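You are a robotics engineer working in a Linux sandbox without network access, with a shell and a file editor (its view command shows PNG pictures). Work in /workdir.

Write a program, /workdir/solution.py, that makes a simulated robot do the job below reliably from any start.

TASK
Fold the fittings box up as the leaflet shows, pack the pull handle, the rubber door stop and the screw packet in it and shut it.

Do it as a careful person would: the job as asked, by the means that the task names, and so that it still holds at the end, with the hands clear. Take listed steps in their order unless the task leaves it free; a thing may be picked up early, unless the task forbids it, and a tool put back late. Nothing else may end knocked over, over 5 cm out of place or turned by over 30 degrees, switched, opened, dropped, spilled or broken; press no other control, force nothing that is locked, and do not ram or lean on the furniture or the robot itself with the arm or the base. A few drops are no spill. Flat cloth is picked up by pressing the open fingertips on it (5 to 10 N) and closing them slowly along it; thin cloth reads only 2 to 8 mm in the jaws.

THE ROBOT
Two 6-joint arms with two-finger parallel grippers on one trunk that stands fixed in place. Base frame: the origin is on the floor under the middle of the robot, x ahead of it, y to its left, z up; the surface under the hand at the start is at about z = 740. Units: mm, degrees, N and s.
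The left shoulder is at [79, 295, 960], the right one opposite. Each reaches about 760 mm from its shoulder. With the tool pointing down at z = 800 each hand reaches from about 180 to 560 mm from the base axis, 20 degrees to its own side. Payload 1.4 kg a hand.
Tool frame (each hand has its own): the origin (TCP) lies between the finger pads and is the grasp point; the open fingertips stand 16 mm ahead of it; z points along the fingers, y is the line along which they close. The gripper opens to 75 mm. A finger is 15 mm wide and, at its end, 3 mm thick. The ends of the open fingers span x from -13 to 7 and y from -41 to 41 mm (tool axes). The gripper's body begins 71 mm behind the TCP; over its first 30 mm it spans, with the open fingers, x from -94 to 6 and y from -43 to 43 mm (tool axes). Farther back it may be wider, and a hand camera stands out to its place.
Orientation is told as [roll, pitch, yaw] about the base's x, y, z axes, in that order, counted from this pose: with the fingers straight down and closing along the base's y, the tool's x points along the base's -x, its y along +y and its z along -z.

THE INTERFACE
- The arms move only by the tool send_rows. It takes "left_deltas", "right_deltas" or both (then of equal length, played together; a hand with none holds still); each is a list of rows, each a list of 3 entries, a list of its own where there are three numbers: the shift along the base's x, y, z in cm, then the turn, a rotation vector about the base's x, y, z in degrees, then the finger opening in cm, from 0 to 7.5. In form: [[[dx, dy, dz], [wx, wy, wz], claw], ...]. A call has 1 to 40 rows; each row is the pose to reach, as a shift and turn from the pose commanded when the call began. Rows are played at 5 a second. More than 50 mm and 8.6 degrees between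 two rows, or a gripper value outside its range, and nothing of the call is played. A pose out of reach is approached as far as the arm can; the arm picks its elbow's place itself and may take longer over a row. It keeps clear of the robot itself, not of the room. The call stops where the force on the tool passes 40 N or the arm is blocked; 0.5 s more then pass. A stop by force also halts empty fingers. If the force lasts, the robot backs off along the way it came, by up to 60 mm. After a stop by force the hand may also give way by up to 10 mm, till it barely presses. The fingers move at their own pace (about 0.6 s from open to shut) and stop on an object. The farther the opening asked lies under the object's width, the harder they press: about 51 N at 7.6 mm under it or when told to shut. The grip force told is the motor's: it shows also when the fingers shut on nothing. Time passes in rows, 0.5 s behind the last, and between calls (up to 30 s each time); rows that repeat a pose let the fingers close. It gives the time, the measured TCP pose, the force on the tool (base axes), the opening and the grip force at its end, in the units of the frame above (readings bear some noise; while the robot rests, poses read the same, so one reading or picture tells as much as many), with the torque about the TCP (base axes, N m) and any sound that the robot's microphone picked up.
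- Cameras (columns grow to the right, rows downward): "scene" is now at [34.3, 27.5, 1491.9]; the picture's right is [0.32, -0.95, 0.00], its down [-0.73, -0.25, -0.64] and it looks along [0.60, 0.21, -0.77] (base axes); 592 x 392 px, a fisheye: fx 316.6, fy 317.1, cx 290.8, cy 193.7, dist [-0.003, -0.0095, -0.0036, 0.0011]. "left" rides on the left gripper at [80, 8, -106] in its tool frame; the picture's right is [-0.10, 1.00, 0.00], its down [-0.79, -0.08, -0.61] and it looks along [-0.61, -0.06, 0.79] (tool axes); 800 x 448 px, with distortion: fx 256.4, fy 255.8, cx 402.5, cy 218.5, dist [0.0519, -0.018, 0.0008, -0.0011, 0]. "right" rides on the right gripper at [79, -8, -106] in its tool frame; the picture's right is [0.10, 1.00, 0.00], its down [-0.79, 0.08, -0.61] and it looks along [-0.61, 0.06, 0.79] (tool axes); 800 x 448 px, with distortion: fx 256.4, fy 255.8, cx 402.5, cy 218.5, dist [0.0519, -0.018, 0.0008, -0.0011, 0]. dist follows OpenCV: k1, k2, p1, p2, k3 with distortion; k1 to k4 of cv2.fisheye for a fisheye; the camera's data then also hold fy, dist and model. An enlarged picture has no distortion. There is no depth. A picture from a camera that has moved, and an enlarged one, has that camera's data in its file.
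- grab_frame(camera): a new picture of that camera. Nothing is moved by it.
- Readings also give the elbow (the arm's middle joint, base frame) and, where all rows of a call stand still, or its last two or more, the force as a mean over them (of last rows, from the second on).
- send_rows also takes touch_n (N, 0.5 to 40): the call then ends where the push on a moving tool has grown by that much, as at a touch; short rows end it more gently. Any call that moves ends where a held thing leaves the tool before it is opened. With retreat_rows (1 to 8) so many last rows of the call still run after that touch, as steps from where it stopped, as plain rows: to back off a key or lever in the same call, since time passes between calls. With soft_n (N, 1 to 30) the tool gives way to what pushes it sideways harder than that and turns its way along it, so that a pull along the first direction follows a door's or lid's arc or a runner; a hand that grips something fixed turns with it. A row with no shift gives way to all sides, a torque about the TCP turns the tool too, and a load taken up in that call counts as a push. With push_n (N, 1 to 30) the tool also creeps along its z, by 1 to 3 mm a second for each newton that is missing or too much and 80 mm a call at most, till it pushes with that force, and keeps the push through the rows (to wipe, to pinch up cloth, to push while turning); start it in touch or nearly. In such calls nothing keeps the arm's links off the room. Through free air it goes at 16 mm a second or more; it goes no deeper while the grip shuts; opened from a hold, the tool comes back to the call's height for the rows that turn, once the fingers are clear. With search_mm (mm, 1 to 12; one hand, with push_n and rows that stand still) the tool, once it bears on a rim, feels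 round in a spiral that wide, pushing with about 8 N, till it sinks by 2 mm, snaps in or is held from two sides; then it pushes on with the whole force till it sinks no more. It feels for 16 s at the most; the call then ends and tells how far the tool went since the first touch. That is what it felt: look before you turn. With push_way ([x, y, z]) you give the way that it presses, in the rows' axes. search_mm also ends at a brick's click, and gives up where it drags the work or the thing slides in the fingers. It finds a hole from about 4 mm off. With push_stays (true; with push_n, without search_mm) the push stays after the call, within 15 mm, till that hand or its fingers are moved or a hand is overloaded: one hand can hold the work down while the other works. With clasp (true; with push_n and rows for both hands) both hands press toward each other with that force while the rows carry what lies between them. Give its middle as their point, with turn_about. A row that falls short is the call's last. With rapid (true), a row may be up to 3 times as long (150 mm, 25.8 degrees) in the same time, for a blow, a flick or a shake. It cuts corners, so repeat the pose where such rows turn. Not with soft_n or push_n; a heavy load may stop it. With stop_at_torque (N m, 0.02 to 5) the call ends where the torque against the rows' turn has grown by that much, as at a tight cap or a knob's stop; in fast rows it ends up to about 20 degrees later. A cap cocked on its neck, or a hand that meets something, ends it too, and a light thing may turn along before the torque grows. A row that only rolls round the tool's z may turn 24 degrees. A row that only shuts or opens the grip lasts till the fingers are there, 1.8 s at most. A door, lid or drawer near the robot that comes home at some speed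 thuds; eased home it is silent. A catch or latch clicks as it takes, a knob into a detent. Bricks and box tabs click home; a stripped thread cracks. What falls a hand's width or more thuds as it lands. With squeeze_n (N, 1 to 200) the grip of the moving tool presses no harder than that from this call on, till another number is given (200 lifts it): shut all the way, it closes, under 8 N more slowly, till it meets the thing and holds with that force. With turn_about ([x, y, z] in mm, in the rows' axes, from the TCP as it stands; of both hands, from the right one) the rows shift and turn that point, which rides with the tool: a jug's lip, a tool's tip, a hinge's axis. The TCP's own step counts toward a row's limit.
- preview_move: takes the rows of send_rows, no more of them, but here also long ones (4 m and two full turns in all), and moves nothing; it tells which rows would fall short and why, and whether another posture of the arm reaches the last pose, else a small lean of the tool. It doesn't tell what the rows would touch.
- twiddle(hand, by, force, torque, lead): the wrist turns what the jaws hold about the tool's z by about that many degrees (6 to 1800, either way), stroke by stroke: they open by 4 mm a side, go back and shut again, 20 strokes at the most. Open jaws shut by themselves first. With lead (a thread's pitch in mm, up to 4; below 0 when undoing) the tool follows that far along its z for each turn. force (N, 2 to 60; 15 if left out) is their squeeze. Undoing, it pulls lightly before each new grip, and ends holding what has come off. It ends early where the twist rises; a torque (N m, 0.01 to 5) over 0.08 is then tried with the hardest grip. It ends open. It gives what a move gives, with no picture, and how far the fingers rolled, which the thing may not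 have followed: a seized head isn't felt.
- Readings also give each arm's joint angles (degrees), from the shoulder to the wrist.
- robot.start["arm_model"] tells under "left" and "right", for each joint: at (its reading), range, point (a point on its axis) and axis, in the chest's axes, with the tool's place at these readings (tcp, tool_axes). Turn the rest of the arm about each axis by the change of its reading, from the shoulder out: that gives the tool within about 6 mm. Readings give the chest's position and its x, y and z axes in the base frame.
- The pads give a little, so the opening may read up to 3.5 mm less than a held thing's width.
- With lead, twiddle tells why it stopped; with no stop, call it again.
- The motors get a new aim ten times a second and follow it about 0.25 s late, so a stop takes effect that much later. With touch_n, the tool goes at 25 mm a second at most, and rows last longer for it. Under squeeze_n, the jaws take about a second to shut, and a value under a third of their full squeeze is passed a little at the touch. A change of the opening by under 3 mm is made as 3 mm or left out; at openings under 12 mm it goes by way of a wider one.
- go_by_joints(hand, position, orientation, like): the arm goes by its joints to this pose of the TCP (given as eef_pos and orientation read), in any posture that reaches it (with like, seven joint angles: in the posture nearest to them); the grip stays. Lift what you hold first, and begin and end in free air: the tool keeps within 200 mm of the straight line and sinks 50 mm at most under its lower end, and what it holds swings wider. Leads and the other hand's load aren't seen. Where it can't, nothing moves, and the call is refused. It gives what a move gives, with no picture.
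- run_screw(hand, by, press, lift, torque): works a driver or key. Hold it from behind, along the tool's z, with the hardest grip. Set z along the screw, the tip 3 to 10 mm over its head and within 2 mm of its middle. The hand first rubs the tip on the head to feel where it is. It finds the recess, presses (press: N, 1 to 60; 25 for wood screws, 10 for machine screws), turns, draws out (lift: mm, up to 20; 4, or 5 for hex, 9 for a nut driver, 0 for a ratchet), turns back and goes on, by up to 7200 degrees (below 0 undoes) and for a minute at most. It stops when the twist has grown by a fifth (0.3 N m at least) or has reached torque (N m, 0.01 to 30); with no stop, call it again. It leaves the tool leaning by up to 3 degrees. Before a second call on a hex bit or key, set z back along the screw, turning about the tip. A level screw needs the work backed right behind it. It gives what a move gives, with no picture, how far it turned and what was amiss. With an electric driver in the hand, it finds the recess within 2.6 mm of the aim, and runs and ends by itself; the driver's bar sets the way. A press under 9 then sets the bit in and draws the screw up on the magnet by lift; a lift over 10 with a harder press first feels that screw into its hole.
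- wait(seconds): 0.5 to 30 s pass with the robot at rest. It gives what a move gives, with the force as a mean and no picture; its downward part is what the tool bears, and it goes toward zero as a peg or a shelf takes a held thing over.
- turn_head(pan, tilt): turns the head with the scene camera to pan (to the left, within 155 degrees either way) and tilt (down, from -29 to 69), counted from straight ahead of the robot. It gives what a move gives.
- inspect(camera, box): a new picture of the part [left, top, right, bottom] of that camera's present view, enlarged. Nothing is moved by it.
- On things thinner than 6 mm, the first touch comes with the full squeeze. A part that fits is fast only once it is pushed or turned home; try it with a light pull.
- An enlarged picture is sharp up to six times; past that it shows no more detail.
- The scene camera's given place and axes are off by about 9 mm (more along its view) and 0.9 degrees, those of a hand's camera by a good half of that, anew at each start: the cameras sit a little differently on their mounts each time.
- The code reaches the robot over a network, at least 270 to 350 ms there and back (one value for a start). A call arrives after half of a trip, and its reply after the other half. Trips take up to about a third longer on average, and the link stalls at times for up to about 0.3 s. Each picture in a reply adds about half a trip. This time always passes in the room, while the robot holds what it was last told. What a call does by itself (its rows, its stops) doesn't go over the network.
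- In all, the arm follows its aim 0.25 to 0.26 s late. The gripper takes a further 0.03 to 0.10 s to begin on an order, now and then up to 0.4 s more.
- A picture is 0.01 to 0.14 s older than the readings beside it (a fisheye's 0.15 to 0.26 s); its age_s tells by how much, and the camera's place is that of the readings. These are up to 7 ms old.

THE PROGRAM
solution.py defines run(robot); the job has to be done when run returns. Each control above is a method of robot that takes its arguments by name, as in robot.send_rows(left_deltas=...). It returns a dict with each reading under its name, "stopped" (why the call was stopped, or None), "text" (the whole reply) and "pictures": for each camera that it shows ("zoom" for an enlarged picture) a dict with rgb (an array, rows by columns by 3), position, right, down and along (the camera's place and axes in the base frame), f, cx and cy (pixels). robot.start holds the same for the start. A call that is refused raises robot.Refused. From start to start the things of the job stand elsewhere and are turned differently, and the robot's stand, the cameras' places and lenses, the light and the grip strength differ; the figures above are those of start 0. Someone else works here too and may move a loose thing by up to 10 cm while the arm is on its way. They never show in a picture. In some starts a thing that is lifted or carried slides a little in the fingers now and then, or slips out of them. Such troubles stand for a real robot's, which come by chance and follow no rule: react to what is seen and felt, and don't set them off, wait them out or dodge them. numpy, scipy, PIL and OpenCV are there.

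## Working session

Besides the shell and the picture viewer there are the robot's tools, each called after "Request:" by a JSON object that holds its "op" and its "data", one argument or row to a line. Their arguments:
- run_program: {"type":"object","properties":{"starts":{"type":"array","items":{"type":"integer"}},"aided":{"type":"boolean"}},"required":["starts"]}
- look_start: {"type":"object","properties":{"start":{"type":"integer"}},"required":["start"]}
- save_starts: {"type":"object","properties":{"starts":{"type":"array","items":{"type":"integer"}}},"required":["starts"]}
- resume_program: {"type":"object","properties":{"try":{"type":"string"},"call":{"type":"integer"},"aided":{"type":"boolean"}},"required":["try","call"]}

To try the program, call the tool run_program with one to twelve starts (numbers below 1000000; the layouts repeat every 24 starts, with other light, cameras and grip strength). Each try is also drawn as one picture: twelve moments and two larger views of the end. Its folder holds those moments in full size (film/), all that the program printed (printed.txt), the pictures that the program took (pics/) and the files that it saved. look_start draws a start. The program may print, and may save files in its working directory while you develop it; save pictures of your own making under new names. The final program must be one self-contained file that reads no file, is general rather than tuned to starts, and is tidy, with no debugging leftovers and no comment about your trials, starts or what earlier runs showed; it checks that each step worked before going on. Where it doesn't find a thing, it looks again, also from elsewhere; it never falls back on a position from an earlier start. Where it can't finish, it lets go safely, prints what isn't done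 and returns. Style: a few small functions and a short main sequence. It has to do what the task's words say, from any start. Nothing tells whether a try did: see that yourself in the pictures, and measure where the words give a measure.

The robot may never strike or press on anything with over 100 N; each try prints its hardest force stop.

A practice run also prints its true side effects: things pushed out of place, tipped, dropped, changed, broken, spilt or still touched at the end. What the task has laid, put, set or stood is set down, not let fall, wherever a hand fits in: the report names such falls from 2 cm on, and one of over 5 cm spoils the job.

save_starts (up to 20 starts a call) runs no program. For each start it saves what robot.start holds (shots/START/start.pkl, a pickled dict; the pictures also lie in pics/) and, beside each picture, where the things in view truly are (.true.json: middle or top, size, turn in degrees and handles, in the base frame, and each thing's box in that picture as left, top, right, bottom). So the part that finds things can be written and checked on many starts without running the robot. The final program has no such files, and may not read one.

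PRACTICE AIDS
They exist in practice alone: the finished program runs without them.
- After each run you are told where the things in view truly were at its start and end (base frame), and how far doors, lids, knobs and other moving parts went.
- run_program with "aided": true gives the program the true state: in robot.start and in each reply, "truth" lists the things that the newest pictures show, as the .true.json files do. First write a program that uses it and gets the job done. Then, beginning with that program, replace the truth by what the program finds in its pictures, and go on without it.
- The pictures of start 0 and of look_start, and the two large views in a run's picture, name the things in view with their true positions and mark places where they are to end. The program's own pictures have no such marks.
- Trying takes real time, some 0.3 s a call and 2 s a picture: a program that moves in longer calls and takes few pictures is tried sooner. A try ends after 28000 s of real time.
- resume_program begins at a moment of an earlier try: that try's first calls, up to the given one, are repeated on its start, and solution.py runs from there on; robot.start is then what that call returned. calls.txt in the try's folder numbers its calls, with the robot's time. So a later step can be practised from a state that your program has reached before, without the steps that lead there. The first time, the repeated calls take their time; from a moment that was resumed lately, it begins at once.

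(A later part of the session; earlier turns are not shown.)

```bash
cd /workdir; cat src/a_model.py src/b_sight.py
```

```text
import cv2
import numpy as np
from scipy.ndimage import map_coordinates
from scipy.spatial.transform import Rotation

TABLE = 740.0
X, Y, Z = np.eye(3)


class Failed(Exception):
    """A step could not be done."""


def turn(vector):
    """Rotation matrix of a rotation vector in degrees."""
    return cv2.Rodrigues(np.radians(np.asarray(vector, float)))[0]


def turn_of(matrix):
    return Rotation.from_matrix(matrix).as_rotvec(degrees=True)


def unit(vectors):
    return vectors / (np.linalg.norm(vectors, axis=-1, keepdims=True) + 1e-9)


# ---------------------------------------------------------------- the arms

SIDE = {"left": 1, "right": -1}
DOWN = np.diag([-1.0, 1.0, -1.0])
TIP = np.array([3.0, 0.0, 16.0])
LINKS = np.array([[21, 0, 0], [0, 0, 264], [-60, 0, 245], [0.9, 0, 73.6], [0, 0, 0], [44, 0, 166.6]])
AXES = np.array([Z, Y, Y, Y, X, Z])
MASS = np.array([0, 1.47, 0.98, 0.47, 0.2, 0.8])
STIFFNESS = np.array([80, 80, 80, 10, 10, 10.0])
FRICTION = np.array([0.37, 1.5, 1.0, 1.25, 1.12, 0.95])


def shoulder(hand):
    return np.array([60, 300 * SIDE[hand], 960.0])


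def chain(hand, q):
    """The joints' places (the TCP last), their axes, and the tool's axes."""
    frame, points, axes = np.eye(3), [shoulder(hand)], []
    for angle, axis, link in zip(q, AXES, LINKS):
        frame = frame @ turn(axis * angle)
        axes.append(frame @ axis)
        points.append(points[-1] + frame @ link)
    return np.array(points), np.array(axes), frame


def tool_pose(hand, q):
    points, _, frame = chain(hand, q)
    return points[-1], frame


def joint_angles(hand, tcp, frame):
    wrist = tcp - frame @ LINKS[5] - shoulder(hand)
    swing = np.degrees(np.arctan2(wrist[1], wrist[0]))
    back = turn(-swing * Z)
    pitch, yaw, roll = Rotation.from_matrix(back @ frame).as_euler("YXZ", degrees=True)
    pitch %= 360
    x, _, z = back @ wrist - LINKS[0] - turn(pitch * Y) @ LINKS[3]
    upper, fore, span = LINKS[1, 2], np.linalg.norm(LINKS[2]), np.hypot(x, z)
    bend = np.arccos(np.clip((span**2 - upper**2 - fore**2) / (2 * upper * fore), -1, 1))
    lift = np.degrees(np.arctan2(x, z) - np.arctan2(fore * np.sin(bend), upper + fore * np.cos(bend)))
    elbow = np.degrees(bend + np.arctan2(-LINKS[2, 0], LINKS[2, 2]))
    return np.array([swing, lift, elbow, pitch - lift - elbow, yaw, roll])


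def levers(hand, q, point):
    """Metres that a point on the tool goes per radian of each joint."""
    points, axes, _ = chain(hand, q)
    return np.cross(axes, point - points[:-1]) / 1000


def weight_torques(hand, q):
    points, axes, _ = chain(hand, q)
    middles = (points[:-1] + points[1:]) / 2
    moments = [MASS[i:] @ (middles[i:] - points[i]) for i in range(6)]
    return (np.cross(moments, -0.00981 * Z) * axes).sum(1)


def read_joints(reply, hand):
    frame = Rotation.from_euler("xyz", reply[hand + "_orientation"], degrees=True).as_matrix() @ DOWN
    return joint_angles(hand, np.array(reply[hand + "_eef_pos"]), frame)


# ---------------------------------------------------------------- the blank
# Box axes: u across the blank, away from the robot; v along it, toward the lid; z up from the table.

CARD = 3.0


def whole(*half):
    return list(half) + [(-u, v) for u, v in half[::-1]]


# name: (parent, a point on its crease, the way from the crease into the panel, outline)
PANELS = {
    "base": (None, None, None, whole((101.5, -76.5), (101.5, 76.5))),
    "front": ("base", (0, -76.5), -Y, whole((103, -125.7), (103, -76.5))),
    "top": ("front", (0, -125.7), -Y, whole((99, -132.6), (99, -125.7))),
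    "inner": ("top", (0, -132.6), -Y,
              whole((38, -178), (39, -181), (71, -181), (72, -178), (96.5, -178), (99, -132.6))),
    "back": ("base", (0, 76.5), Y, whole((103, 76.5), (103, 125.6))),
    "lid": ("back", (0, 125.6), Y, whole((97.5, 125.6), (97.5, 268.5))),
    "flap": ("lid", (0, 268.5), Y, whole((92, 268.5), (81, 310))),
}
for _name, _s in (("far", 1), ("near", -1)):
    for _part, _parent, (_u, _v), _way, _outline in (
        (" side", "base", (101.5, 0), _s * X, [(101.5, -73.3), (150.5, -73.3), (150.5, 73.3), (101.5, 73.3)]),
        (" front ear", _name + " side", (126, -73.3), -Y,
         [(104, -73.3), (104, -131), (138, -131), (147.5, -113), (147.5, -73.3)]),
        (" back ear", _name + " side", (126, 73.3), Y,
         [(104, 73.3), (149, 73.3), (149, 111), (139, 131), (104, 131)]),
        (" wing", "lid", (96.9, 212), _s * X,
         [(96.9, 133), (105, 134), (117, 143), (129, 159), (138, 178), (138, 247.5), (96.9, 262.5)]),
    ):
        PANELS[_name + _part] = (_parent, (_s * _u, _v), _way, [(_s * u, v) for u, v in _outline[::_s]])
CREASES = list(PANELS)[1:]


def fold(angles):
    """For each panel, the turn and shift that take it from the flat blank to the folded box."""
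    placed = {"base": (np.eye(3), np.zeros(3))}
    for name in CREASES:
        parent, crease, way, _ = PANELS[name]
        frame, shift = placed[parent]
        pivot = np.array([*crease, CARD / 2])
        bent = frame @ turn(np.cross(way, Z) * angles.get(name, 0))
        placed[name] = (bent, shift + (frame - bent) @ pivot)
    return placed


def rim_points(spacing=6):
    """Points along the panels' outlines: the panel's number, the point, and the way out of the panel."""
    rim = []
    for number, (*_, outline) in enumerate(PANELS.values()):
        corners = np.c_[outline, np.full(len(outline), CARD / 2)]
        for a, b in zip(corners, np.roll(corners, -1, 0)):
            count = int(np.linalg.norm(b - a) / spacing)
            rim += [(number, a + (b - a) * (k + 0.5) / count, unit(np.cross(b - a, Z))) for k in range(count)]
    return [np.array(column) for column in zip(*rim)]


RIM_PANEL, RIM_POINT, RIM_OUT = rim_points()


def within(outline, points):
    a = np.array(outline, float)[:, None] - points[:, :2]
    b = np.roll(a, -1, 0)
    crossed = (a[..., 1] > 0) != (b[..., 1] > 0)
    ahead = (a[..., 0] * b[..., 1] > a[..., 1] * b[..., 0]) == (b[..., 1] > 0)
    return (crossed & ahead).sum(0) % 2 == 1


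def panel_seen(placed, eye, points):
    """The number of the panel that the eye sees toward each point, or -1."""
    nearest, seen = np.full(len(points), np.inf), np.full(len(points), -1)
    for number, (name, (frame, shift)) in enumerate(placed.items()):
        start, rays = (eye - shift) @ frame, (points - eye) @ frame
        depth = (CARD / 2 - start[2]) / (rays[:, 2] + 1e-9)
        hit = (depth > 0) & (depth < nearest) & within(PANELS[name][3], start + rays * depth[:, None])
        nearest[hit], seen[hit] = depth[hit], number
    return seen


# ---------------------------------------------------------------- seeing

def project(camera, points):
    """Pixels of points given in the base frame."""
    ray = (np.atleast_2d(points) - camera["position"]) @ np.array([camera[k] for k in ("right", "down", "along")]).T
    x, y = (ray[:, :2] / np.maximum(ray[:, 2:], 0.3 * np.linalg.norm(ray, axis=1, keepdims=True))).T
    r2, k = x * x + y * y + 1e-12, camera.get("dist")
    if camera.get("model") == "fisheye":
        t = np.arctan(np.sqrt(r2))
        scale = t * np.polyval([*k[::-1], 1], t * t) / np.sqrt(r2)
        x, y = x * scale, y * scale
    elif k is not None:
        r2 = np.minimum(r2, 3.5)
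        scale = 1 + k[0] * r2 + k[1] * r2**2 + k[4] * r2**3
        x, y = (x * scale + 2 * k[2] * x * y + k[3] * (r2 + 2 * x * x),
                y * scale + 2 * k[3] * x * y + k[2] * (r2 + 2 * y * y))
    return np.c_[camera["cx"] + camera["f"] * x, camera["cy"] + camera.get("fy", camera["f"]) * y]


def sample(image, pixels):
    return map_coordinates(image, [pixels[..., 1], pixels[..., 0]], order=1, mode="nearest")


def brownness(rgb):
    smooth = cv2.GaussianBlur(rgb.astype(np.float32), (0, 0), 0.7)
    return smooth[..., 0] - smooth[..., 2]


def dark_tip(brown, near):
    """The upper end of a finger that stands against card near this pixel, or NaN."""
    x, y = (near - 32).astype(int)
    patch = cv2.resize(brown[y:y + 64, x:x + 64], None, fx=5, fy=5, interpolation=cv2.INTER_CUBIC)
    card = np.percentile(patch, 75)
    labels = cv2.connectedComponents((patch < 0.55 * card).astype(np.uint8))[1]
    rows, columns = np.nonzero(labels == 1 + np.bincount(labels[-1], minlength=2)[1:].argmax())
    if card < 30 or not len(rows) or rows.min() < 5 or np.ptp(columns[rows < rows.min() + 30]) > 90:
        return np.full(2, np.nan)
    return np.array([columns[rows < rows.min() + 8].mean(), rows.min()]) / 5 - 0.4 + [x, y]


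class Belief:
    """A Kalman filter over the box's place and folds and the errors of the arms and cameras."""

    def __init__(self, place, mirror):
        doubts = {"place": [15, 15, 3], "folds": [0.01] * len(CREASES),
                  "scene mount": [7, 7, 12, 0.8, 0.8, 0.8], "scene shake": [0.3] * 3 + [0.03] * 3}
        for hand in SIDE:
            doubts.update({hand + " mount": [4, 4, 8, 0.4, 0.4, 0.4], hand + " shake": [1.2] * 3 + [0.2] * 3,
                           hand + " offset": [1, 1.5, 1, 2, 2, 2], hand + " sag": [0.1] * 6,
                           hand + " play": [0.15] * 6})
        ends = np.cumsum([len(d) for d in doubts.values()])
        self.part = {name: np.arange(end - len(d), end) for (name, d), end in zip(doubts.items(), ends)}
        self.prior = np.concatenate(list(doubts.values()))
        self.x, self.spread, self.mirror = np.zeros(ends[-1]), np.diag(self.prior**2), mirror
        self.x[self.part["place"]] = place

    def get(self, name):
        return self.x[self.part[name]]

    def frame(self):
        """The box's origin and axes in the base frame; left-handed when the lid lies to the right."""
        x, y, yaw = self.get("place")
        return np.array([x, y, TABLE]), turn(yaw * Z) * [1, self.mirror, 1]

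    def angles(self):
        return dict(zip(CREASES, self.get("folds")))

    def reset(self, index, value, doubt):
        self.x[index] = value
        self.spread[index, :] = self.spread[:, index] = 0
        self.spread[index, index] = np.square(doubt)

    def joint_error(self, hand, q, ways):
        load = weight_torques(hand, q)
        slack = np.where(abs(load) > 0.1, np.sign(load), -ways)
        return self.get(hand + " offset") + self.get(hand + " sag") * load + self.get(hand + " play") * slack

    def camera(self, shot):
        """The shot with its camera where it truly was."""
        name, position, frame = shot["name"], shot["position"], np.eye(3)
        mount, shake = self.get(name + " mount"), self.get(name + " shake")
        position = position + mount[:3] @ shot["axes"]
        if name in SIDE:
            q, ways = shot["joints"][name]
            told, told_frame = tool_pose(name, q)
            tcp, true_frame = tool_pose(name, q + self.joint_error(name, q, ways))
            frame = turn(shake[3:]) @ true_frame @ told_frame.T
            position = tcp + shake[:3] + frame @ (position - told)
            shot = {**shot, "tcp": tcp + shake[:3], "tool": frame @ told_frame}
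        frame = frame @ turn(mount[3:] @ shot["axes"])
        return {**shot, "position": position, **{k: frame @ shot[k] for k in ("right", "down", "along")}}

    def rim(self, flat, panels=RIM_PANEL):
        """Points of the flat blank, folded, in box axes."""
        frames, shifts = (np.array(a)[panels] for a in zip(*fold(self.angles()).values()))
        return np.einsum("nij,nj->ni", frames, flat) + shifts

    def pixels(self, shot, points):
        origin, axes = self.frame()
        return project(self.camera(shot), origin + points @ axes.T)

    def hidden(self, shot, points):
        """Which points lie behind an arm."""
        balls = []
        for hand, (q, ways) in shot["joints"].items():
            joints, _, frame = chain(hand, q + self.joint_error(hand, q, ways))
            parts = [(-t * 0.3, s * (shot["gaps"][hand] / 2 + t * 0.1), 14 - t, 7 + t * 0.35)
                     for t in range(0, 81, 10) for s in (1, -1)]
            if hand != shot["name"]:
                parts += [(-44, 0, -100, 65), (40, 0, -120, 30), (85, 0, -110, 40)]
                balls += [(a + (b - a) * t, 55) for a, b in zip(joints[:4], joints[1:5]) for t in np.linspace(0, 1, 6)]
            balls += [(joints[-1] + frame @ part[:3], part[3]) for part in parts]
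        (origin, axes), eye = self.frame(), self.camera(shot)["position"]
        middles, radii = (np.array(a) for a in zip(*balls))
        rays = origin + points @ axes.T - eye
        share = np.clip(rays @ (middles - eye).T / (rays**2).sum(1)[:, None], 0, 1)
        return (np.linalg.norm(eye + share[..., None] * rays[:, None] - middles, axis=2) < radii).any(1)

    def edges(self, shot, reach):
        """Finds the box's outline within reach pixels; gives a function for the misfit."""
        (origin, axes), placed = self.frame(), fold(self.angles())
        eye = (self.camera(shot)["position"] - origin) @ axes
        middle, along, outer, upper = (self.pixels(shot, self.rim(RIM_POINT + step))
                                       for step in (0, np.cross(RIM_OUT, Z), RIM_OUT, Z))
        normal = unit((along - middle)[:, ::-1] * [1, -1])
        normal *= np.sign(((outer - middle) * normal).sum(1, keepdims=True))
        flat = RIM_POINT + np.sign(((upper - middle) * normal).sum(1, keepdims=True)) * Z * CARD / 2
        spot = self.pixels(shot, self.rim(flat))
        use = (spot > 4).all(1) & (spot < np.array(shot["brown"].shape[::-1]) - 5).all(1)
        use &= (panel_seen(placed, eye, self.rim(flat + 5 * RIM_OUT)) < 0) & ~self.hidden(shot, self.rim(flat))
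        use &= panel_seen(placed, eye, self.rim(flat + 0.5 * RIM_OUT)) < 0
        steps = np.arange(-reach - 1, reach + 1.01, 0.25)
        profile = sample(shot["brown"], spot[:, None] + steps[:, None] * normal[:, None])
        drop = profile[:, :-8] - profile[:, 8:]
        use &= drop.max(1) > 14
        found = (spot + normal * steps[4:-4][drop.argmax(1)][:, None])[use]
        shot["found"] = found
        return lambda: ((self.pixels(shot, self.rim(flat[use], RIM_PANEL[use])) - found) * normal[use]).sum(1)

    def fingertips(self, shot):
        """Where the open fingertips should show in their own hand's picture."""
        camera, half = self.camera(shot), shot["gaps"][shot["name"]] / 2 + 1
        return project(camera, camera["tcp"] + [[7, -half, 13], [7, half, 13]] @ camera["tool"].T)

    def learn_mount(self, shots):
        """Places a hand's camera by the fingertips that it sees against the card."""
        found = [[dark_tip(shot["brown"], near) for near in self.fingertips(shot)] for shot in shots]
        found = [tips for tips in found if np.isfinite(tips).all()]
        if len(found) > 1:
            start, firmness = self.x.copy(), np.linalg.inv(self.spread)
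            for _ in range(3):
                misfit = self.slopes(shots[0], lambda: 2 * (self.fingertips(shots[0]) - np.median(found, 0)).ravel())
                self.solve(start, firmness, [misfit], 1000)

    def update(self, shots, reaches):
        """Fits the belief to pictures taken at one moment; gives the misfits in pixels."""
        for shot in shots:
            index = self.part[shot["name"] + " shake"]
            self.reset(index, 0, self.prior[index])
        start, firmness = self.x.copy(), np.linalg.inv(self.spread)
        for reach in reaches:
            left = self.solve(start, firmness, [self.slopes(s, self.edges(s, reach)) for s in shots], reach / 5)
        return left

    def solve(self, start, firmness, terms, scale):
        misfit, slopes = (np.concatenate(a) for a in zip(*terms))
        step = np.zeros(len(start))
        for easing in (4, 2, 1, 1, 1):
            weighted = slopes.T / (1 + ((misfit + slopes @ step) / (scale * easing))**2)
            self.spread = np.linalg.inv(firmness + weighted @ slopes)
            step = self.spread @ (firmness @ (start - self.x) - weighted @ misfit)
        self.x += step
        return misfit + slopes @ step

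    def slopes(self, shot, misfit):
        here = misfit()
        slopes = np.zeros((len(here), len(self.x)))
        for name, index in self.part.items():
            for i in index if name.split()[0] in ("place", "folds", shot["name"]) and len(here) else ():
                self.x[i] += 0.01
                slopes[:, i] = (misfit() - here) / 0.01
                self.x[i] -= 0.01
        return here, slopes
```

```bash
cd /workdir; cat src/c_rig.py src/y_dev.py src/e8.py
```

```text
# ---------------------------------------------------------------- moving

AT, HEAD, LEAN, GAP, PAD, FORCE = slice(0, 3), 3, slice(4, 6), 6, 7, slice(8, 11)


def key(at=None, head=None, lean=None, gap=None, pad=None, force=(0, 0, 0)):
    """A waypoint in box axes; what is left out stays as it is.

    at: the place of the fingertips' middle, or of the point that lies pad mm from it along the tool's y;
    head: the heading of the hand's camera side; lean: degrees that the fingers point toward u and v;
    force: what the fingertip is to press with."""
    values = np.full(11, np.nan)
    for index, value in ((AT, at), (HEAD, head), (LEAN, lean), (GAP, gap), (PAD, pad), (FORCE, force)):
        if value is not None:
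            values[index] = value
    return values


def attitude(head, lean):
    return turn([lean[1], -lean[0], 0]) @ turn((head - 180) * Z) @ DOWN


def pace(ways, speed):
    """Rows along waypoints (waypoint, hand, value) that start, round corners and end gently."""
    legs = (np.diff(ways, axis=0) * [1, 1, 1, 3.5, 5, 5, 0.3, 1, 2, 2, 2])
    marks = np.r_[0, np.cumsum(np.linalg.norm(legs, axis=2).max(1) + 0.01)]
    bends = np.linalg.norm(np.diff(unit(legs.reshape(len(legs), -1)), axis=0), axis=1)
    allowed = np.r_[4, 6 / (bends + 0.01), 1]
    gone = [0]
    while gone[-1] < marks[-1] or len(gone) % 10 != 1:
        limit = np.sqrt(allowed**2 + np.where(marks > gone[-1], 14, 28) * abs(marks - gone[-1])).min()
        gone.append(gone[-1] + min(speed, limit) / 10)
    rows = np.apply_along_axis(lambda values: np.interp(gone[10::10], marks, values), 0, ways)
    rows[..., GAP] = ways[np.minimum(np.searchsorted(marks, gone[10::10]), len(ways) - 1), :, GAP]
    return rows


class Rig:
    """The robot, moved in box axes with its friction, softness and reading errors made up for."""

    def __init__(self, robot):
        self.robot, self.reply, self.belief = robot, robot.start, None
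        self.command = {hand: read_joints(self.reply, hand) for hand in SIDE}
        self.aim = dict(self.command)
        self.ways = {hand: np.zeros(6) for hand in SIDE}
        self.last = {hand: key(gap=self.reply[hand + "_finger_gap"], pad=0) for hand in SIDE}

    def as_key(self, hand, q, gap, pad):
        origin, axes = self.belief.frame()
        tcp, frame = tool_pose(hand, q + self.belief.joint_error(hand, q, self.ways[hand]))
        frame = axes.T @ frame * [1, self.belief.mirror, 1]
        lean = unit(frame[:2, 2]) * np.degrees(np.arccos(np.clip(-frame[2, 2], -1, 1)))
        side = turn([-lean[1], lean[0], 0]) @ frame[:, 0]
        at = (tcp - origin) @ axes + frame @ (TIP + pad * Y)
        return key(at, np.degrees(np.arctan2(side[1], side[0])) % 360, lean, gap, pad, self.last[hand][FORCE])

    def gap(self, hand):
        return self.reply[hand + "_finger_gap"]

    def where(self, hand, pad=None):
        """Where the fingertip has got to."""
        pad = self.last[hand][PAD] if pad is None else pad
        return self.as_key(hand, read_joints(self.reply, hand), self.gap(hand), pad)[AT]

    def torques(self, hand):
        """What the motors give beyond the arm's weight."""
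        points, axes, _ = chain(hand, read_joints(self.reply, hand))
        moments = np.cross(points[-1] - points[:-1], self.reply[hand + "_force"]) / 1000
        return -(axes * (moments + self.reply[hand + "_wrist_torque"])).sum(1)

    def motor_aim(self, hand, row):
        """The motor angles of a row, and how much more they need to press with its force."""
        origin, axes = self.belief.frame()
        frame, point = axes @ attitude(row[HEAD], row[LEAN]), origin + axes @ row[AT]
        q = joint_angles(hand, point - frame @ (TIP + row[PAD] * Y), frame * [1, self.belief.mirror, 1])
        torque = levers(hand, q, point) @ axes @ row[FORCE]
        return q - self.belief.joint_error(hand, q, self.ways[hand]), np.degrees(torque / STIFFNESS)

    def move(self, ways, speed=40, hold=0, **options):
        """Takes each hand of ways through its waypoints, all in step."""
        count, tracks = max(map(len, ways.values())), []
        for hand, keys in ways.items():
            pad = self.last[hand][PAD] if np.isnan(keys[0][PAD]) else keys[0][PAD]
            track = [self.as_key(hand, self.aim[hand], self.last[hand][GAP], pad)]
            for waypoint in keys + keys[-1:] * (count - len(keys)):
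                track.append(np.where(np.isnan(waypoint), track[-1], waypoint))
            tracks.append(track)
            self.aim[hand] = read_joints(self.reply, hand)
        rows = []
        for row in pace(np.swapaxes(tracks, 0, 1), speed):
            rows.append({})
            for hand, values in zip(ways, row):
                q, press = self.motor_aim(hand, values)
                self.ways[hand] = np.clip(self.ways[hand] + (q - self.aim[hand]) / 0.1, -1, 1)
                self.aim[hand], self.last[hand] = q, values
                rows[-1][hand] = np.r_[self.allowed(hand, q + press + FRICTION * self.ways[hand]), values[GAP]]
        return self.play(rows + rows[-1:] * hold, options)

    def allowed(self, hand, q):
        return np.clip(q, [-150, -90, 17, -86, -86, -116], [150, 110, 170, 86, 86, 116])

    def delta(self, hand, start, row):
        (p0, frame0), (p1, frame1) = tool_pose(hand, start), tool_pose(hand, row)
        return [list((p1 - p0) / 10), list(turn_of(frame1 @ frame0.T)), float(np.clip(row[6] / 10, 0, 7.5))]

    def play(self, rows, options):
        fine = [{hand: np.r_[self.command[hand], row[6]] for hand, row in rows[0].items()}]
        for row in rows:
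            before = fine[-1]
            steps = [self.delta(hand, before[hand], row[hand]) for hand in row]
            count = 1 + int(max(max(np.linalg.norm(s[0]) / 4.7, np.linalg.norm(s[1]) / 8.2) for s in steps))
            fine += [{hand: before[hand] + (row[hand] - before[hand]) * (k + 1) / count for hand in row}
                     for k in range(count)]
        for first in range(1, len(fine), 40):
            batch = fine[first:first + 40]
            deltas = {hand + "_deltas": [self.delta(hand, self.command[hand], row[hand]) for row in batch]
                      for hand in batch[0]}
            self.reply = self.robot.send_rows(**deltas, **options)
            self.command.update({hand: row[:6] for hand, row in batch[-1].items()})
            if "commanded pose is now the measured" in self.reply["text"]:
                for hand in batch[0]:
                    self.command[hand] = self.aim[hand] = read_joints(self.reply, hand)
                    self.last[hand][FORCE] = 0
                return False
            if "out of reach" in self.reply["text"]:
                for hand in batch[0]:
                    self.aim[hand] = read_joints(self.reply, hand)
                    self.command[hand] = self.aim[hand] + np.degrees(self.torques(hand) / STIFFNESS)
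                return False
        return True

    def push(self, hand, keys, limit=12, speed=14, extra=(0, 0, 0)):
        """Goes from waypoint to waypoint against a load, adding the force that the last one fell short by."""
        extra = np.array(extra, float)
        for waypoint in keys:
            waypoint = waypoint.copy()
            waypoint[FORCE] += extra
            if not self.move({hand: [waypoint]}, speed):
                break
            (origin, axes), goal = self.belief.frame(), self.last[hand][AT]
            lever = levers(hand, self.aim[hand], origin + axes @ goal) @ axes
            softness = 1000 * lever.T @ (lever / STIFFNESS[:, None]) + 0.5 * np.eye(3)
            extra += np.linalg.solve(softness, goal - self.where(hand))
            extra *= min(1, limit / np.linalg.norm(extra))
        return extra

    def shoot(self, name):
        reply = self.robot.grab_frame(camera=name)
        shot = dict(reply["pictures"][name], name=name)
        shot["axes"] = np.array([shot[k] for k in ("right", "down", "along")])
        shot["joints"] = {hand: (read_joints(self.reply, hand), self.ways[hand]) for hand in SIDE}
        shot["gaps"] = {hand: self.gap(hand) for hand in SIDE}
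        shot["brown"] = brownness(shot["rgb"])
        return shot


# ---- development hooks
import os, pickle, time, builtins, json
np.set_printoptions(suppress=True, precision=1, linewidth=220)
_out = None
def print(*a):
    global _out
    _out = _out or open('out.txt', 'w'); _out.write(' '.join(map(str, a)) + '\n'); _out.flush()
def startno(): return int(os.getcwd().split('start')[-1].split('_')[0])
class Tap:
    def __init__(s, robot, n=0): s._r = robot; s.n = n; s.start = robot.start; s.Refused = robot.Refused; s.T = {}; s.fresh = {}
    def __getattr__(s, name):
        def call(**kw):
            r = getattr(s._r, name)(**kw); s.n += 1
            if name in ('grab_frame', 'inspect') and r.get('truth'):
                s.fresh = {t['name']: t for t in r['truth']}; s.T.update(s.fresh)
            if name == 'send_rows':
                extra = [l for l in r['text'].split('\n') if not l.startswith(('t:', 'left_', 'right_', 'chest', 'head', 'truth', 'stops so far')) and 'joints allow' not in l]
                if extra or r['stopped']: print('NOTE', s.n, [e[:260] for e in extra])
            return r
        return call
def true_name(n, mirror):
    n = n.replace('far', 'right' if mirror > 0 else 'left').replace('near', 'left' if mirror > 0 else 'right').replace('wing', 'lid wing')
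    return 'fittings box ' + {'front': 'front wall', 'top': 'wall top', 'inner': 'inner wall', 'back': 'back wall', 'flap': 'lid flap'}.get(n, n)
def short(n): return ''.join(w[0] for w in n.split()) if ' ' in n else n
def true_place(T, mirror):
    b = T['fittings box']; yaw = (b['yaw'] + 90) % 180 - 90
    return np.array([*b['centre'][:2], yaw])
def true_angles(T, mirror): return {n: T[true_name(n, mirror)]['now'] for n in CREASES if true_name(n, mirror) in T}
_allowed = Rig.allowed; _warn = [0]
def allowed(s, hand, q):
    c = _allowed(s, hand, q)
    if abs(c - q).max() > .5 and _warn[0] != s.robot.n: _warn[0] = s.robot.n; print('CLIP', s.robot.n + 1, hand, q)
    return c
Rig.allowed = allowed
_S = np.array([[0, 0, 7, 3, 4], [0, -12, -5, -43, 19], [0, -96, 15, -72, 10], [0, -88, -54, -89, 14], [0, -11, 13, -81, 16], [0, -18, -19, -89, 8], [0, -38, -3, -127, 6], [0, 85, -2, -117, 9], [0, 32, 4, -119, 2], [1, 2, -8, -25, 39], [1, 30, -3, -4, 28], [1, -65, -11, 1, 29], [2, -2, 7, 0, 65], [2, -1, 2, -60, 33], [2, 0, 0, -130, 35]], float)
def clearance(qs):
    C = []
    for h, sg in SIDE.items():
        q = qs[h]; p, a, R = chain(h, q); f = _S[:, 0].astype(int)
        Rs = np.array([R, turn(q[0] * Z) @ turn(sum(q[1:4]) * Y), turn(q[0] * Z) @ turn(sum(q[1:3]) * Y)])
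        C.append(p[[-1, 4, 3]][f] + np.einsum('kij,kj->ki', Rs[f], _S[:, 1:4] * [1, sg, 1]))
    return (np.linalg.norm(C[0][:, None] - C[1], axis=2) - _S[:, 4][:, None] - _S[:, 4]).min()
_play = Rig.play
def play(s, rows, options):
    c = min(clearance({**s.command, **r}) for r in rows)
    if c < 25: print('CLOSE', s.robot.n + 1, round(c))
    return _play(s, rows, options)
Rig.play = play
_move = Rig.move
def move(s, ways, *a, **kw):
    r = _move(s, ways, *a, **kw)
    for h in ways:
        k = s.last[h]; F = np.array(s.reply[h + '_force']) @ s.belief.frame()[1]
        if VERBOSE[0]: print(f"{s.robot.n} t={s.reply['t']:.0f} {h[0]} at={k[AT].round()} o={k[3:6].round()} d={s.where(h) - k[AT]} f={k[FORCE].round()} F={-F.round()} g={s.gap(h)}{' sync=' + str(read_joints(s.reply, h) + np.degrees(s.torques(h) / STIFFNESS) - s.command[h]) if VERBOSE[0] > 1 else ''}".replace('. ', ' ').replace('.]', ']').replace('  ', ' ').replace('  ', ' '))
    return r
Rig.move = move; VERBOSE = [1]
_shoot = Rig.shoot
def shoot(s, name, *a, **kw):
    shot = _shoot(s, name, *a, **kw); os.makedirs('shots', exist_ok=True)
    pickle.dump({**{k: v for k, v in shot.items() if k not in ('brown', 'rgb')}, 'png': cv2.imencode('.png', shot['rgb'])[1], 'T': s.robot.fresh, 'n': s.robot.n, 'x': s.belief and s.belief.x.copy()}, open(f'shots/{s.robot.n:03d}.pkl', 'wb'))
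    return shot
Rig.shoot = shoot
def truth(rig, *cams, adopt=False, tag=''):
    T = {}
    for c in cams or ('scene',):
        rig.shoot(c); T.update(rig.robot.fresh)
    return tell(rig, T, adopt, tag)
def tell(rig, T, adopt=False, tag=''):
    m = rig.belief.mirror; A = true_angles(T, m)
    print('   T', rig.robot.n, tag, *([true_place(T, m), 'tilt', T['fittings box']['tilt']] if 'fittings box' in T else []), ' '.join(f'{short(n)}={a:.0f}' for n, a in A.items() if abs(a) > .6))
    if adopt:
        B = rig.belief
        if 'fittings box' in T: B.reset(B.part['place'], true_place(T, m), .3)
        for n, a in A.items(): B.reset(B.part['folds'][CREASES.index(n)], a, .3)
    return T
def save(rig, tag):
    d = {k: v for k, v in rig.__dict__.items() if k not in ('robot', 'reply', 'belief')}
    pickle.dump((d, rig.belief.__dict__, rig.robot.n), open(f'ck_{tag}.pkl', 'wb')); print('CHECKPOINT', tag, rig.robot.n)
def restore(robot, folder, tag):
    d, b, n = pickle.load(open(f'/workdir/runs/{folder}/ck_{tag}.pkl', 'rb'))
    rig = Rig(Tap(robot, n)); rig.__dict__.update(d); rig.belief = Belief([0, 0, 0], 1); rig.belief.__dict__.update(b)
    return rig


def setup(robot):
    rig = Rig(Tap(robot)); rig.robot.turn_head(pan=0, tilt=62)
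    rig.shoot('scene'); T = rig.robot.fresh
    m = 1 if abs(T['fittings box']['yaw']) < 90 else -1
    rig.belief = B = Belief(true_place(T, m), m)
    F, L = ('right', 'left')[::m]; rig.F, rig.L = F, L
    for i in range(4):
        o, ax = B.frame(); goal = np.array([GOAL[0], GOAL[1] * m, 740.]); yaw = B.get('place')[2] * m
        if np.linalg.norm(o - goal) < 12 and abs(yaw) < 4: break
        def g(p): return (goal + np.array(p) * [1, m, 1] - o) @ ax
        a, b = np.array([-60, -50, 3]), np.array([-60, 200, 3]); fa, fb = 4 * unit(g(a) - a) - 6 * Z, 4 * unit(g(b) - b) - 6 * Z
        rig.move({F: [key(a + 60 * Z, 200, (0, 0), 20), key(a + 25 * Z)], L: [key(b + 60 * Z, 160, (0, 0), 20), key(b + 25 * Z)]})
        rig.move({F: [key(a), key(force=-6 * Z), key(force=fa), key(g(a), 200 - yaw, force=fa)], L: [key(b), key(force=-6 * Z), key(force=fb), key(g(b), 160 - yaw, force=fb)]}, 8)
        rig.move({F: [key(force=-6 * Z), key(g(a) + 60 * Z)], L: [key(force=-6 * Z), key(g(b) + 60 * Z)]})
        B.reset(B.part['place'], true_place(truth(rig, F, 'scene'), m), .4)
    views = [((-20, -130, 90), 265, (0, 5), (-20, 250, 90), 95, (0, -5)),
             ((-110, -50, 70), 180, (-10, 25), (-110, 190, 70), 180, (-10, -25)),
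             ((20, -70, 50), 285, (-15, 0), (20, 230, 50), 75, (-15, 0)),
             ((-70, -110, 60), 240, (25, -10), (-70, 240, 60), 120, (25, 10)),
             ((-100, -60, 40), 135, (0, 0), (-80, 220, 40), 225, (0, 0)),
             ((-30, -200, 120), 250, (0, 15), (-30, 330, 120), 110, (0, -15))]
    looks = []
    for i, v in enumerate(views):
        rig.move({F: [key(*v[:3], 75)], L: [key(*v[3:], 75)]}, hold=1)
        looks.append([rig.shoot(c) for c in (F, L) + (('scene',) if i == 5 else ())])
    for i in (0, 1): B.learn_mount([l[i] for l in looks])
    for i, shots in enumerate(looks[::-1]):
        r = B.update(shots, (40, 24, 12, 6, 3) if i < 2 else (16, 8, 4, 3)); print('fit', len(r), np.median(abs(r)).round(2), B.get('place'))
    save(rig, 'cal')
    return rig
GOAL = [375, -65]
def pinch_roll(rig, h, s, inset, gap, roll, press, squeeze):
    p = np.array([s * (101.5 - inset), -30, 3])
    rig.move({h: [key(p + 70 * Z, 270, (-3 * s, 0), gap, s * gap / 2), key(p + 8 * Z)]})
    rig.move({h: [key(p), key(force=-press * Z)]}, 8)
    rig.move({h: [key(gap=0, force=-press * Z)]}, hold=4, squeeze_n=squeeze); truth(rig, h)
    for a in np.linspace(0, roll, 4)[1:]:
        pad = s * rig.gap(h) / 2
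        rig.move({h: [key(rig.where(h, pad), lean=(s * a, 0), pad=pad, force=-press * Z)]}, 14, hold=2); truth(rig, h)
    pad = s * rig.gap(h) / 2; p = rig.where(h, pad); g = min(75, rig.gap(h) + (14 if rig.gap(h) > 35 else 45))
    rig.move({h: [key(p + 3 * Z, pad=pad), key(gap=g, pad=s * g / 2)]}); truth(rig, h)
    rig.move({h: [key(p + [-s * 10, 0, 20], lean=(s * 15, 0)), key(p + [-s * 15, 0, 80], lean=(0, 0))]}); truth(rig, h, adopt=True, tag='rest')
def run(robot):
    VERBOSE[0] = 2
    rig = setup(robot); F, L = rig.F, rig.L; VERBOSE[0] = 1
    for s in (1, -1):
        pinch_roll(rig, F, s, 5, 60, 40, 15, 20)
        pinch_roll(rig, F, s, 22, 75, 42, 20, 12)
        pinch_roll(rig, F, s, 22, 75, 55 if s > 0 else 42, 12, 25)
        save(rig, f'side{s}')
```

```bash
cd /workdir; cat dry.py off.py mont.py summ.py; ls runs/017_start12 runs/017_start12/film start0/pics dev; cat runs/017_start12/out.txt | cut -c1-200 | tail -75
```

```text
"""kinematic dry run: perfect robot, no pictures"""
import sys,os,pickle,numpy as np
os.makedirs('/tmp/dry_start12',exist_ok=True); os.chdir('/tmp/dry_start12')
G={'__name__':'sol'}; exec(open('/workdir/solution.py').read(),G)
from scipy.spatial.transform import Rotation as Ro
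sys.path.insert(0,'/workdir'); os.chdir('/workdir'); from summ import things; TT=list(things(12).values()); os.chdir('/tmp/dry_start12')
for t in TT:
    if t['name']=='fittings box': t['centre']=[*G['GOAL'],741]; t['yaw']=0
G['Belief'].update=lambda *a,**k:np.zeros(1); G['Belief'].learn_mount=lambda *a:0
G['Rig'].where=lambda s,h,pad=None:s.as_key(h,s.aim[h],0,s.last[h][7] if pad is None else pad)[:3]
class R:
    Refused=Exception
    def __init__(s):
        s.start=pickle.load(open('/workdir/shots/12/start.pkl','rb')); s.r=dict(s.start); s.r['text']='t: 0'
    def send_rows(s,**kw):
        s.r=dict(s.r)
        for h in ('left','right'):
            if h+'_deltas' in kw:
                d=kw[h+'_deltas'][-1]; n=len(kw[h+'_deltas'])
                s.r[h+'_eef_pos']=np.add(s.r[h+'_eef_pos'],np.array(d[0])*10); s.r[h+'_finger_gap']=d[2]*10
                s.r[h+'_orientation']=(Ro.from_rotvec(d[1],degrees=True)*Ro.from_euler('xyz',s.r[h+'_orientation'],degrees=True)).as_euler('xyz',degrees=True)
        s.r['t']+=n*.2+.9
        return s.r
    def turn_head(s,**k): return s.r
    def wait(s,**k): return s.r
    def grab_frame(s,camera): return {**s.r,'truth':TT}
G['run'](R()); print(open('out.txt').read())
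"""offline access to the sources"""
import glob,sys
from PIL import Image
for f in ['a_model.py','b_sight.py','c_rig.py']+[g.split('/')[-1] for g in sorted(glob.glob('/workdir/src/d_*.py'))]+['y_dev.py']: exec(compile(open('/workdir/src/'+f).read(),f,'exec'))
del print
def load(f):
    s=pickle.load(open(f,'rb')); s['rgb']=cv2.imdecode(s['png'],1); s['brown']=brownness(s['rgb']); return s
def grid(ims,cols,name='/workdir/m.png'):
    h=max(i.shape[0] for i in ims); w=max(i.shape[1] for i in ims); M=np.zeros((h*-(-len(ims)//cols),w*cols,3),np.uint8)
    for k,i in enumerate(ims): M[k//cols*h:k//cols*h+i.shape[0],k%cols*w:k%cols*w+i.shape[1]]=i
    Image.fromarray(M).save(name)
import sys
from PIL import Image, ImageDraw
def mont(files,out,cols=3,w=592):
    ims=[Image.open(f).convert('RGB') for f in files]
    ims=[i.resize((w,int(i.height*w/i.width)),Image.LANCZOS) for i in ims]
    h=max(i.height for i in ims); rows=(len(ims)+cols-1)//cols
    M=Image.new('RGB',(w*cols,h*rows))
    for k,i in enumerate(ims):
        ImageDraw.Draw(i).text((4,4),files[k].split('/')[-1],fill=(255,0,0))
        M.paste(i,(k%cols*w,k//cols*h))
    M.save(out)
if __name__=='__main__':
    mont(sys.argv[3:],'m.png',int(sys.argv[1]),int(sys.argv[2]))
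import json,pickle,numpy as np,glob
np.set_printoptions(suppress=True,precision=1)
def things(s):
    T={}
    for f in glob.glob(f'shots/{s}/pics/*.true.json'):
        for t in json.load(open(f))['things']: T[t['name']]=t
    return T
if __name__=='__main__':
  for s in range(24):
    T=things(s); d=pickle.load(open(f'shots/{s}/start.pkl','rb'))
    b=T['fittings box']
    lid=T.get('fittings box lid') or T.get('fittings box back wall')
    ld=None
    if lid:
      v=np.array(lid['centre'])-b['centre']; ld=round(np.degrees(np.arctan2(v[1],v[0])))
    print(s,b['centre'],b['size'],b['yaw'],'lid',ld,len(T),'|',*[(n[:4],T[n]['centre'][:2],T[n]['size'],T[n]['yaw']) if n in T else None for n in ['pull handle','rubber door stop','screw packet']])
dev:
base.py
cal.pkl
cal.py
dims.py
e1.py
e2.py
e3.py
e4.py
e5.py
fitk.py
fr.py
mov.py
pnp.py
rect.py
reg.py
tips.py

runs/017_start12:
calls.txt
ck_cal.pkl
ck_side-1.pkl
ck_side1.pkl
film
film.png
out.txt
pics
printed.txt
shots
solution.py

runs/017_start12/film:
00_0s.png
01_12s.png
02_29s.png
03_47s.png
04_63s.png
05_75s.png
06_95s.png
07_107s.png
08_129s.png
09_153s.png
10_171s.png
11_194s.png

start0/pics:
000_left.json
000_left.png
000_right.json
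000_right.png
000_scene.json
000_scene.png
42 t=80 r at=[ 80 -30 3] o=[270 -3 -0] d=[-8.4 -2.6 4.2] f=[ -0 -0 -20] F=[ 12 2 -25] g=74.0
43 t=83 r at=[ 79 -30 3] o=[270 -3 -0] d=[ 8.1 -2.7 0.8] f=[ -0 -0 -20] F=[ 1 -1 -18] g=39.2
   T 44  [387. -62.   4.] tilt 4 front=1 back=1 fs=4
45 t=86 r at=[105 -33 4] o=[270 14 0] d=[-7.9 -1 -5.2] f=[ -0 -0 -20] F=[ -3 -2 -18] g=0.0
   T 46  [386. -62.   4.] tilt 4 front=1 back=1 fs=4 fw=1
47 t=89 r at=[117 -34 3] o=[270 28 0] d=[-4.2 -1.3 -3.4] f=[ -0 -0 -20] F=[ -4 -1 -17] g=0.0
   T 48  [386. -62.   4.] tilt 4 front=1 back=1 fs=4
49 t=92 r at=[112 -35 -1] o=[270 42 0] d=[-1.6 0.3 -2.7] f=[ -0 -0 -20] F=[ -0 0 -23] g=0.0
   T 50  [386. -62.   4.] tilt 4 front=1 back=1 fs=4
51 t=95 r at=[111 -35 -0] o=[270 42 -0] d=[4.6 3.6 9.1] f=[0 0 0] F=[ 2 1 -1] g=44.8
   T 52  [384. -57.   3.] tilt 0 front=1 fs=9
53 t=99 r at=[ 96 -35 77] o=[270 0 0] d=[1 1.6 1.6] f=[0 0 0] F=[10 3 1] g=45.0
   T 54 rest [384. -57.   3.] tilt 0 front=1 fs=11
CLIP 55 right [ 30.2  79.8  13.   92.4  -3.4 -57.9]
55 t=102 r at=[ 80 -30 11] o=[270 -3 0] d=[-9.6 -3.5 1.9] f=[0 0 0] F=[-4 -2 -6] g=74.8
56 t=104 r at=[ 80 -30 3] o=[270 -3 -0] d=[-9.4 -4.2 6 ] f=[ -0 -0 -12] F=[ 3 -1 -18] g=74.4
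57 t=107 r at=[ 79 -30 3] o=[270 -3 -0] d=[16.8 0.3 0.4] f=[ -0 -0 -12] F=[ 5 3 -12] g=0.0
   T 58  [381. -56.   4.] tilt 3 fs=2
59 t=111 r at=[134 -30 4] o=[270 18 0] d=[-1.8 -1.4 0.6] f=[ -0 -0 -12] F=[ -3 -2 -11] g=0.0
   T 60  [381. -56.   4.] tilt 3 fs=2 fw=1
61 t=114 r at=[132 -31 4] o=[270 37 0] d=[-1.6 0.4 -1.1] f=[ -0 -0 -12] F=[-4 -2 -8] g=0.0
   T 62  [381. -56.   4.] tilt 3 fs=2 fw=1
63 t=118 r at=[130 -30 3] o=[270 55 0] d=[-1.8 0.1 -3 ] f=[ -0 -0 -12] F=[ -1 -0 -13] g=0.0
   T 64  [381. -56.   4.] tilt 3 fs=2 fw=1
65 t=120 r at=[128 -30 3] o=[270 55 -0] d=[3.9 1.7 5.4] f=[0 0 0] F=[1 0 0] g=45.0
   T 66  [381. -56.   5.] tilt 0 fs=2
CLIP 67 right [ 29.2  79.3  13.   89.   -1.4 -60.2]
67 t=125 r at=[113 -30 80] o=[270 0 0] d=[ 2.3 1.2 -9 ] f=[0 0 0] F=[-2 -2 0] g=45.2
   T 68 rest [383. -55.   5.] tilt 0 fs=10
CHECKPOINT side1 68
69 t=129 r at=[-96 -30 11] o=[270 3 0] d=[-1.9 -0.5 -2 ] f=[0 0 0] F=[ 0 -0 -1] g=60.0
70 t=131 r at=[-96 -30 3] o=[270 3 -0] d=[-4.4 0.1 -1.7] f=[ -0 -0 -15] F=[ 3 -1 -21] g=60.0
71 t=133 r at=[-97 -30 3] o=[270 3 -0] d=[-2.8 1.2 -0.2] f=[ -0 -0 -15] F=[ 0 -1 -11] g=45.6
   T 72  [382. -55.   5.] tilt 0 fw=1 ns=1
73 t=136 r at=[-106 -29 2] o=[270 -13 0] d=[ 0.8 -0.5 -0.3] f=[ -0 -0 -15] F=[ 3 2 -17] g=45.4
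   T 74  [382. -55.   5.] tilt 0 fw=1 ns=16
75 t=139 r at=[-106 -29 2] o=[270 -27 0] d=[ 1 -0.6 0.5] f=[ -0 -0 -15] F=[ 4 1 -17] g=45.0
   T 76  [382. -55.   5.] tilt 0 fw=1 ns=30
77 t=142 r at=[-105 -30 3] o=[270 -40 0] d=[ 1 -0.3 0.1] f=[ -0 -0 -15] F=[ 4 2 -18] g=44.8
   T 78  [382. -55.   5.] tilt 0 fw=1 ns=43
79 t=144 r at=[-104 -30 6] o=[270 -40 -0] d=[-3.5 -1.5 0.8] f=[0 0 0] F=[-6 -2 0] g=58.8
   T 80  [381. -56.   5.] tilt 0 fw=1 ns=18
81 t=148 r at=[-89 -30 83] o=[270 0 0] d=[-0.5 -1.3 -0.2] f=[0 0 0] F=[-4 -2 0] g=58.8
   T 82 rest [379. -57.   5.] tilt 0 fw=1 ns=18
83 t=151 r at=[-80 -30 11] o=[270 3 0] d=[-2 -1.8 -0.9] f=[0 0 0] F=[-0 1 -2] g=74.8
84 t=153 r at=[-80 -30 3] o=[270 3 -0] d=[-4.1 -0.3 -2.2] f=[ -0 -0 -20] F=[ 5 2 -24] g=74.8
85 t=155 r at=[-80 -30 3] o=[270 3 -0] d=[-1.7 -0.9 -0.7] f=[ -0 -0 -20] F=[ 1 1 -12] g=64.4
   T 86  [378. -56.   5.] tilt 0 fw=1 ns=19
87 t=158 r at=[-87 -31 2] o=[270 -14 0] d=[ 2.2 0.8 -1.2] f=[ -0 -0 -20] F=[ 2 1 -21] g=58.0
   T 88  [379. -56.   5.] tilt 0 fw=1 ns=42
89 t=162 r at=[-87 -30 2] o=[270 -28 0] d=[-1.1 1.1 -2.8] f=[ -0 -0 -20] F=[ 1 -0 -20] g=42.6
   T 90  [386. -53.   5.] tilt 0 fw=1 ns=53
91 t=165 r at=[-95 -29 3] o=[270 -42 0] d=[ 1.3 -0.3 -0.8] f=[ -0 -0 -20] F=[ 5 3 -24] g=42.2
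   T 92  [386. -53.   5.] tilt 0 fw=1 ns=66
93 t=167 r at=[-94 -29 5] o=[270 -42 -0] d=[-1.6 -1.7 1.9] f=[0 0 0] F=[-6 -3 -1] g=55.6
   T 94  [386. -54.   5.] tilt 0 fw=1 ns=34
95 t=171 r at=[-79 -29 82] o=[270 0 0] d=[-0.4 -1.4 -2.1] f=[0 0 0] F=[-4 -3 1] g=55.8
   T 96 rest [384. -56.   5.] tilt 0 fw=1 ns=34
97 t=174 r at=[-80 -30 11] o=[270 3 0] d=[-0.8 -0.6 -1.8] f=[0 0 0] F=[-1 0 -2] g=74.8
98 t=175 r at=[-80 -30 3] o=[270 3 -0] d=[-2.9 0.5 -1.7] f=[ -0 -0 -12] F=[ 1 -2 -18] g=74.8
NOTE 99 ['stopped in row 7 (right hand): the force on the tool passed its limit at 40 N (the readings are from after the stop); the commanded pose is now the measured one']
99 t=178 r at=[-80 -30 3] o=[270 3 -0] d=[-5.3 -0.7 0.8] f=[0 0 0] F=[ 1 -0 -2] g=54.0
   T 100  [376. -57.   4.] tilt 0 fw=1 ns=36
101 t=181 r at=[-95 -31 3] o=[270 -14 0] d=[ 8.2 2.7 -4.8] f=[ -0 -0 -12] F=[ 1 1 -11] g=15.2
   T 102  [377. -54.   5.] tilt 0 fw=1 ns=94
103 t=184 r at=[-106 -28 3] o=[270 -28 0] d=[ 2.9 0.6 -3.1] f=[ -0 -0 -12] F=[ 6 4 -14] g=2.8
   T 104  [375. -54.   5.] tilt 0 fs=10 ns=114
105 t=187 r at=[-109 -28 3] o=[270 -42 0] d=[18.2 7.5 0.7] f=[ -0 -0 -12] F=[ 8 2 -18] g=5.6
   T 106  [394. -46.   4.] tilt 0 front=1 fs=11 ns=120
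CLIP 107 right [ 36.7  70.1  61.7  87.8 -21.5 -61.7]
107 t=190 r at=[-89 -20 5] o=[270 -42 -0] d=[-4.5 -1.1 1.8] f=[0 0 0] F=[-7 -2 -0] g=50.2
   T 108  [391. -47.   3.] tilt 0 fs=11 ns=68
109 t=193 r at=[-74 -20 82] o=[270 0 0] d=[-0.9 -1.2 -2 ] f=[0 0 0] F=[-3 -2 0] g=50.2
   T 110 rest [389. -48.   3.] tilt 0 fw=1 ns=67
CHECKPOINT side-1 110
```

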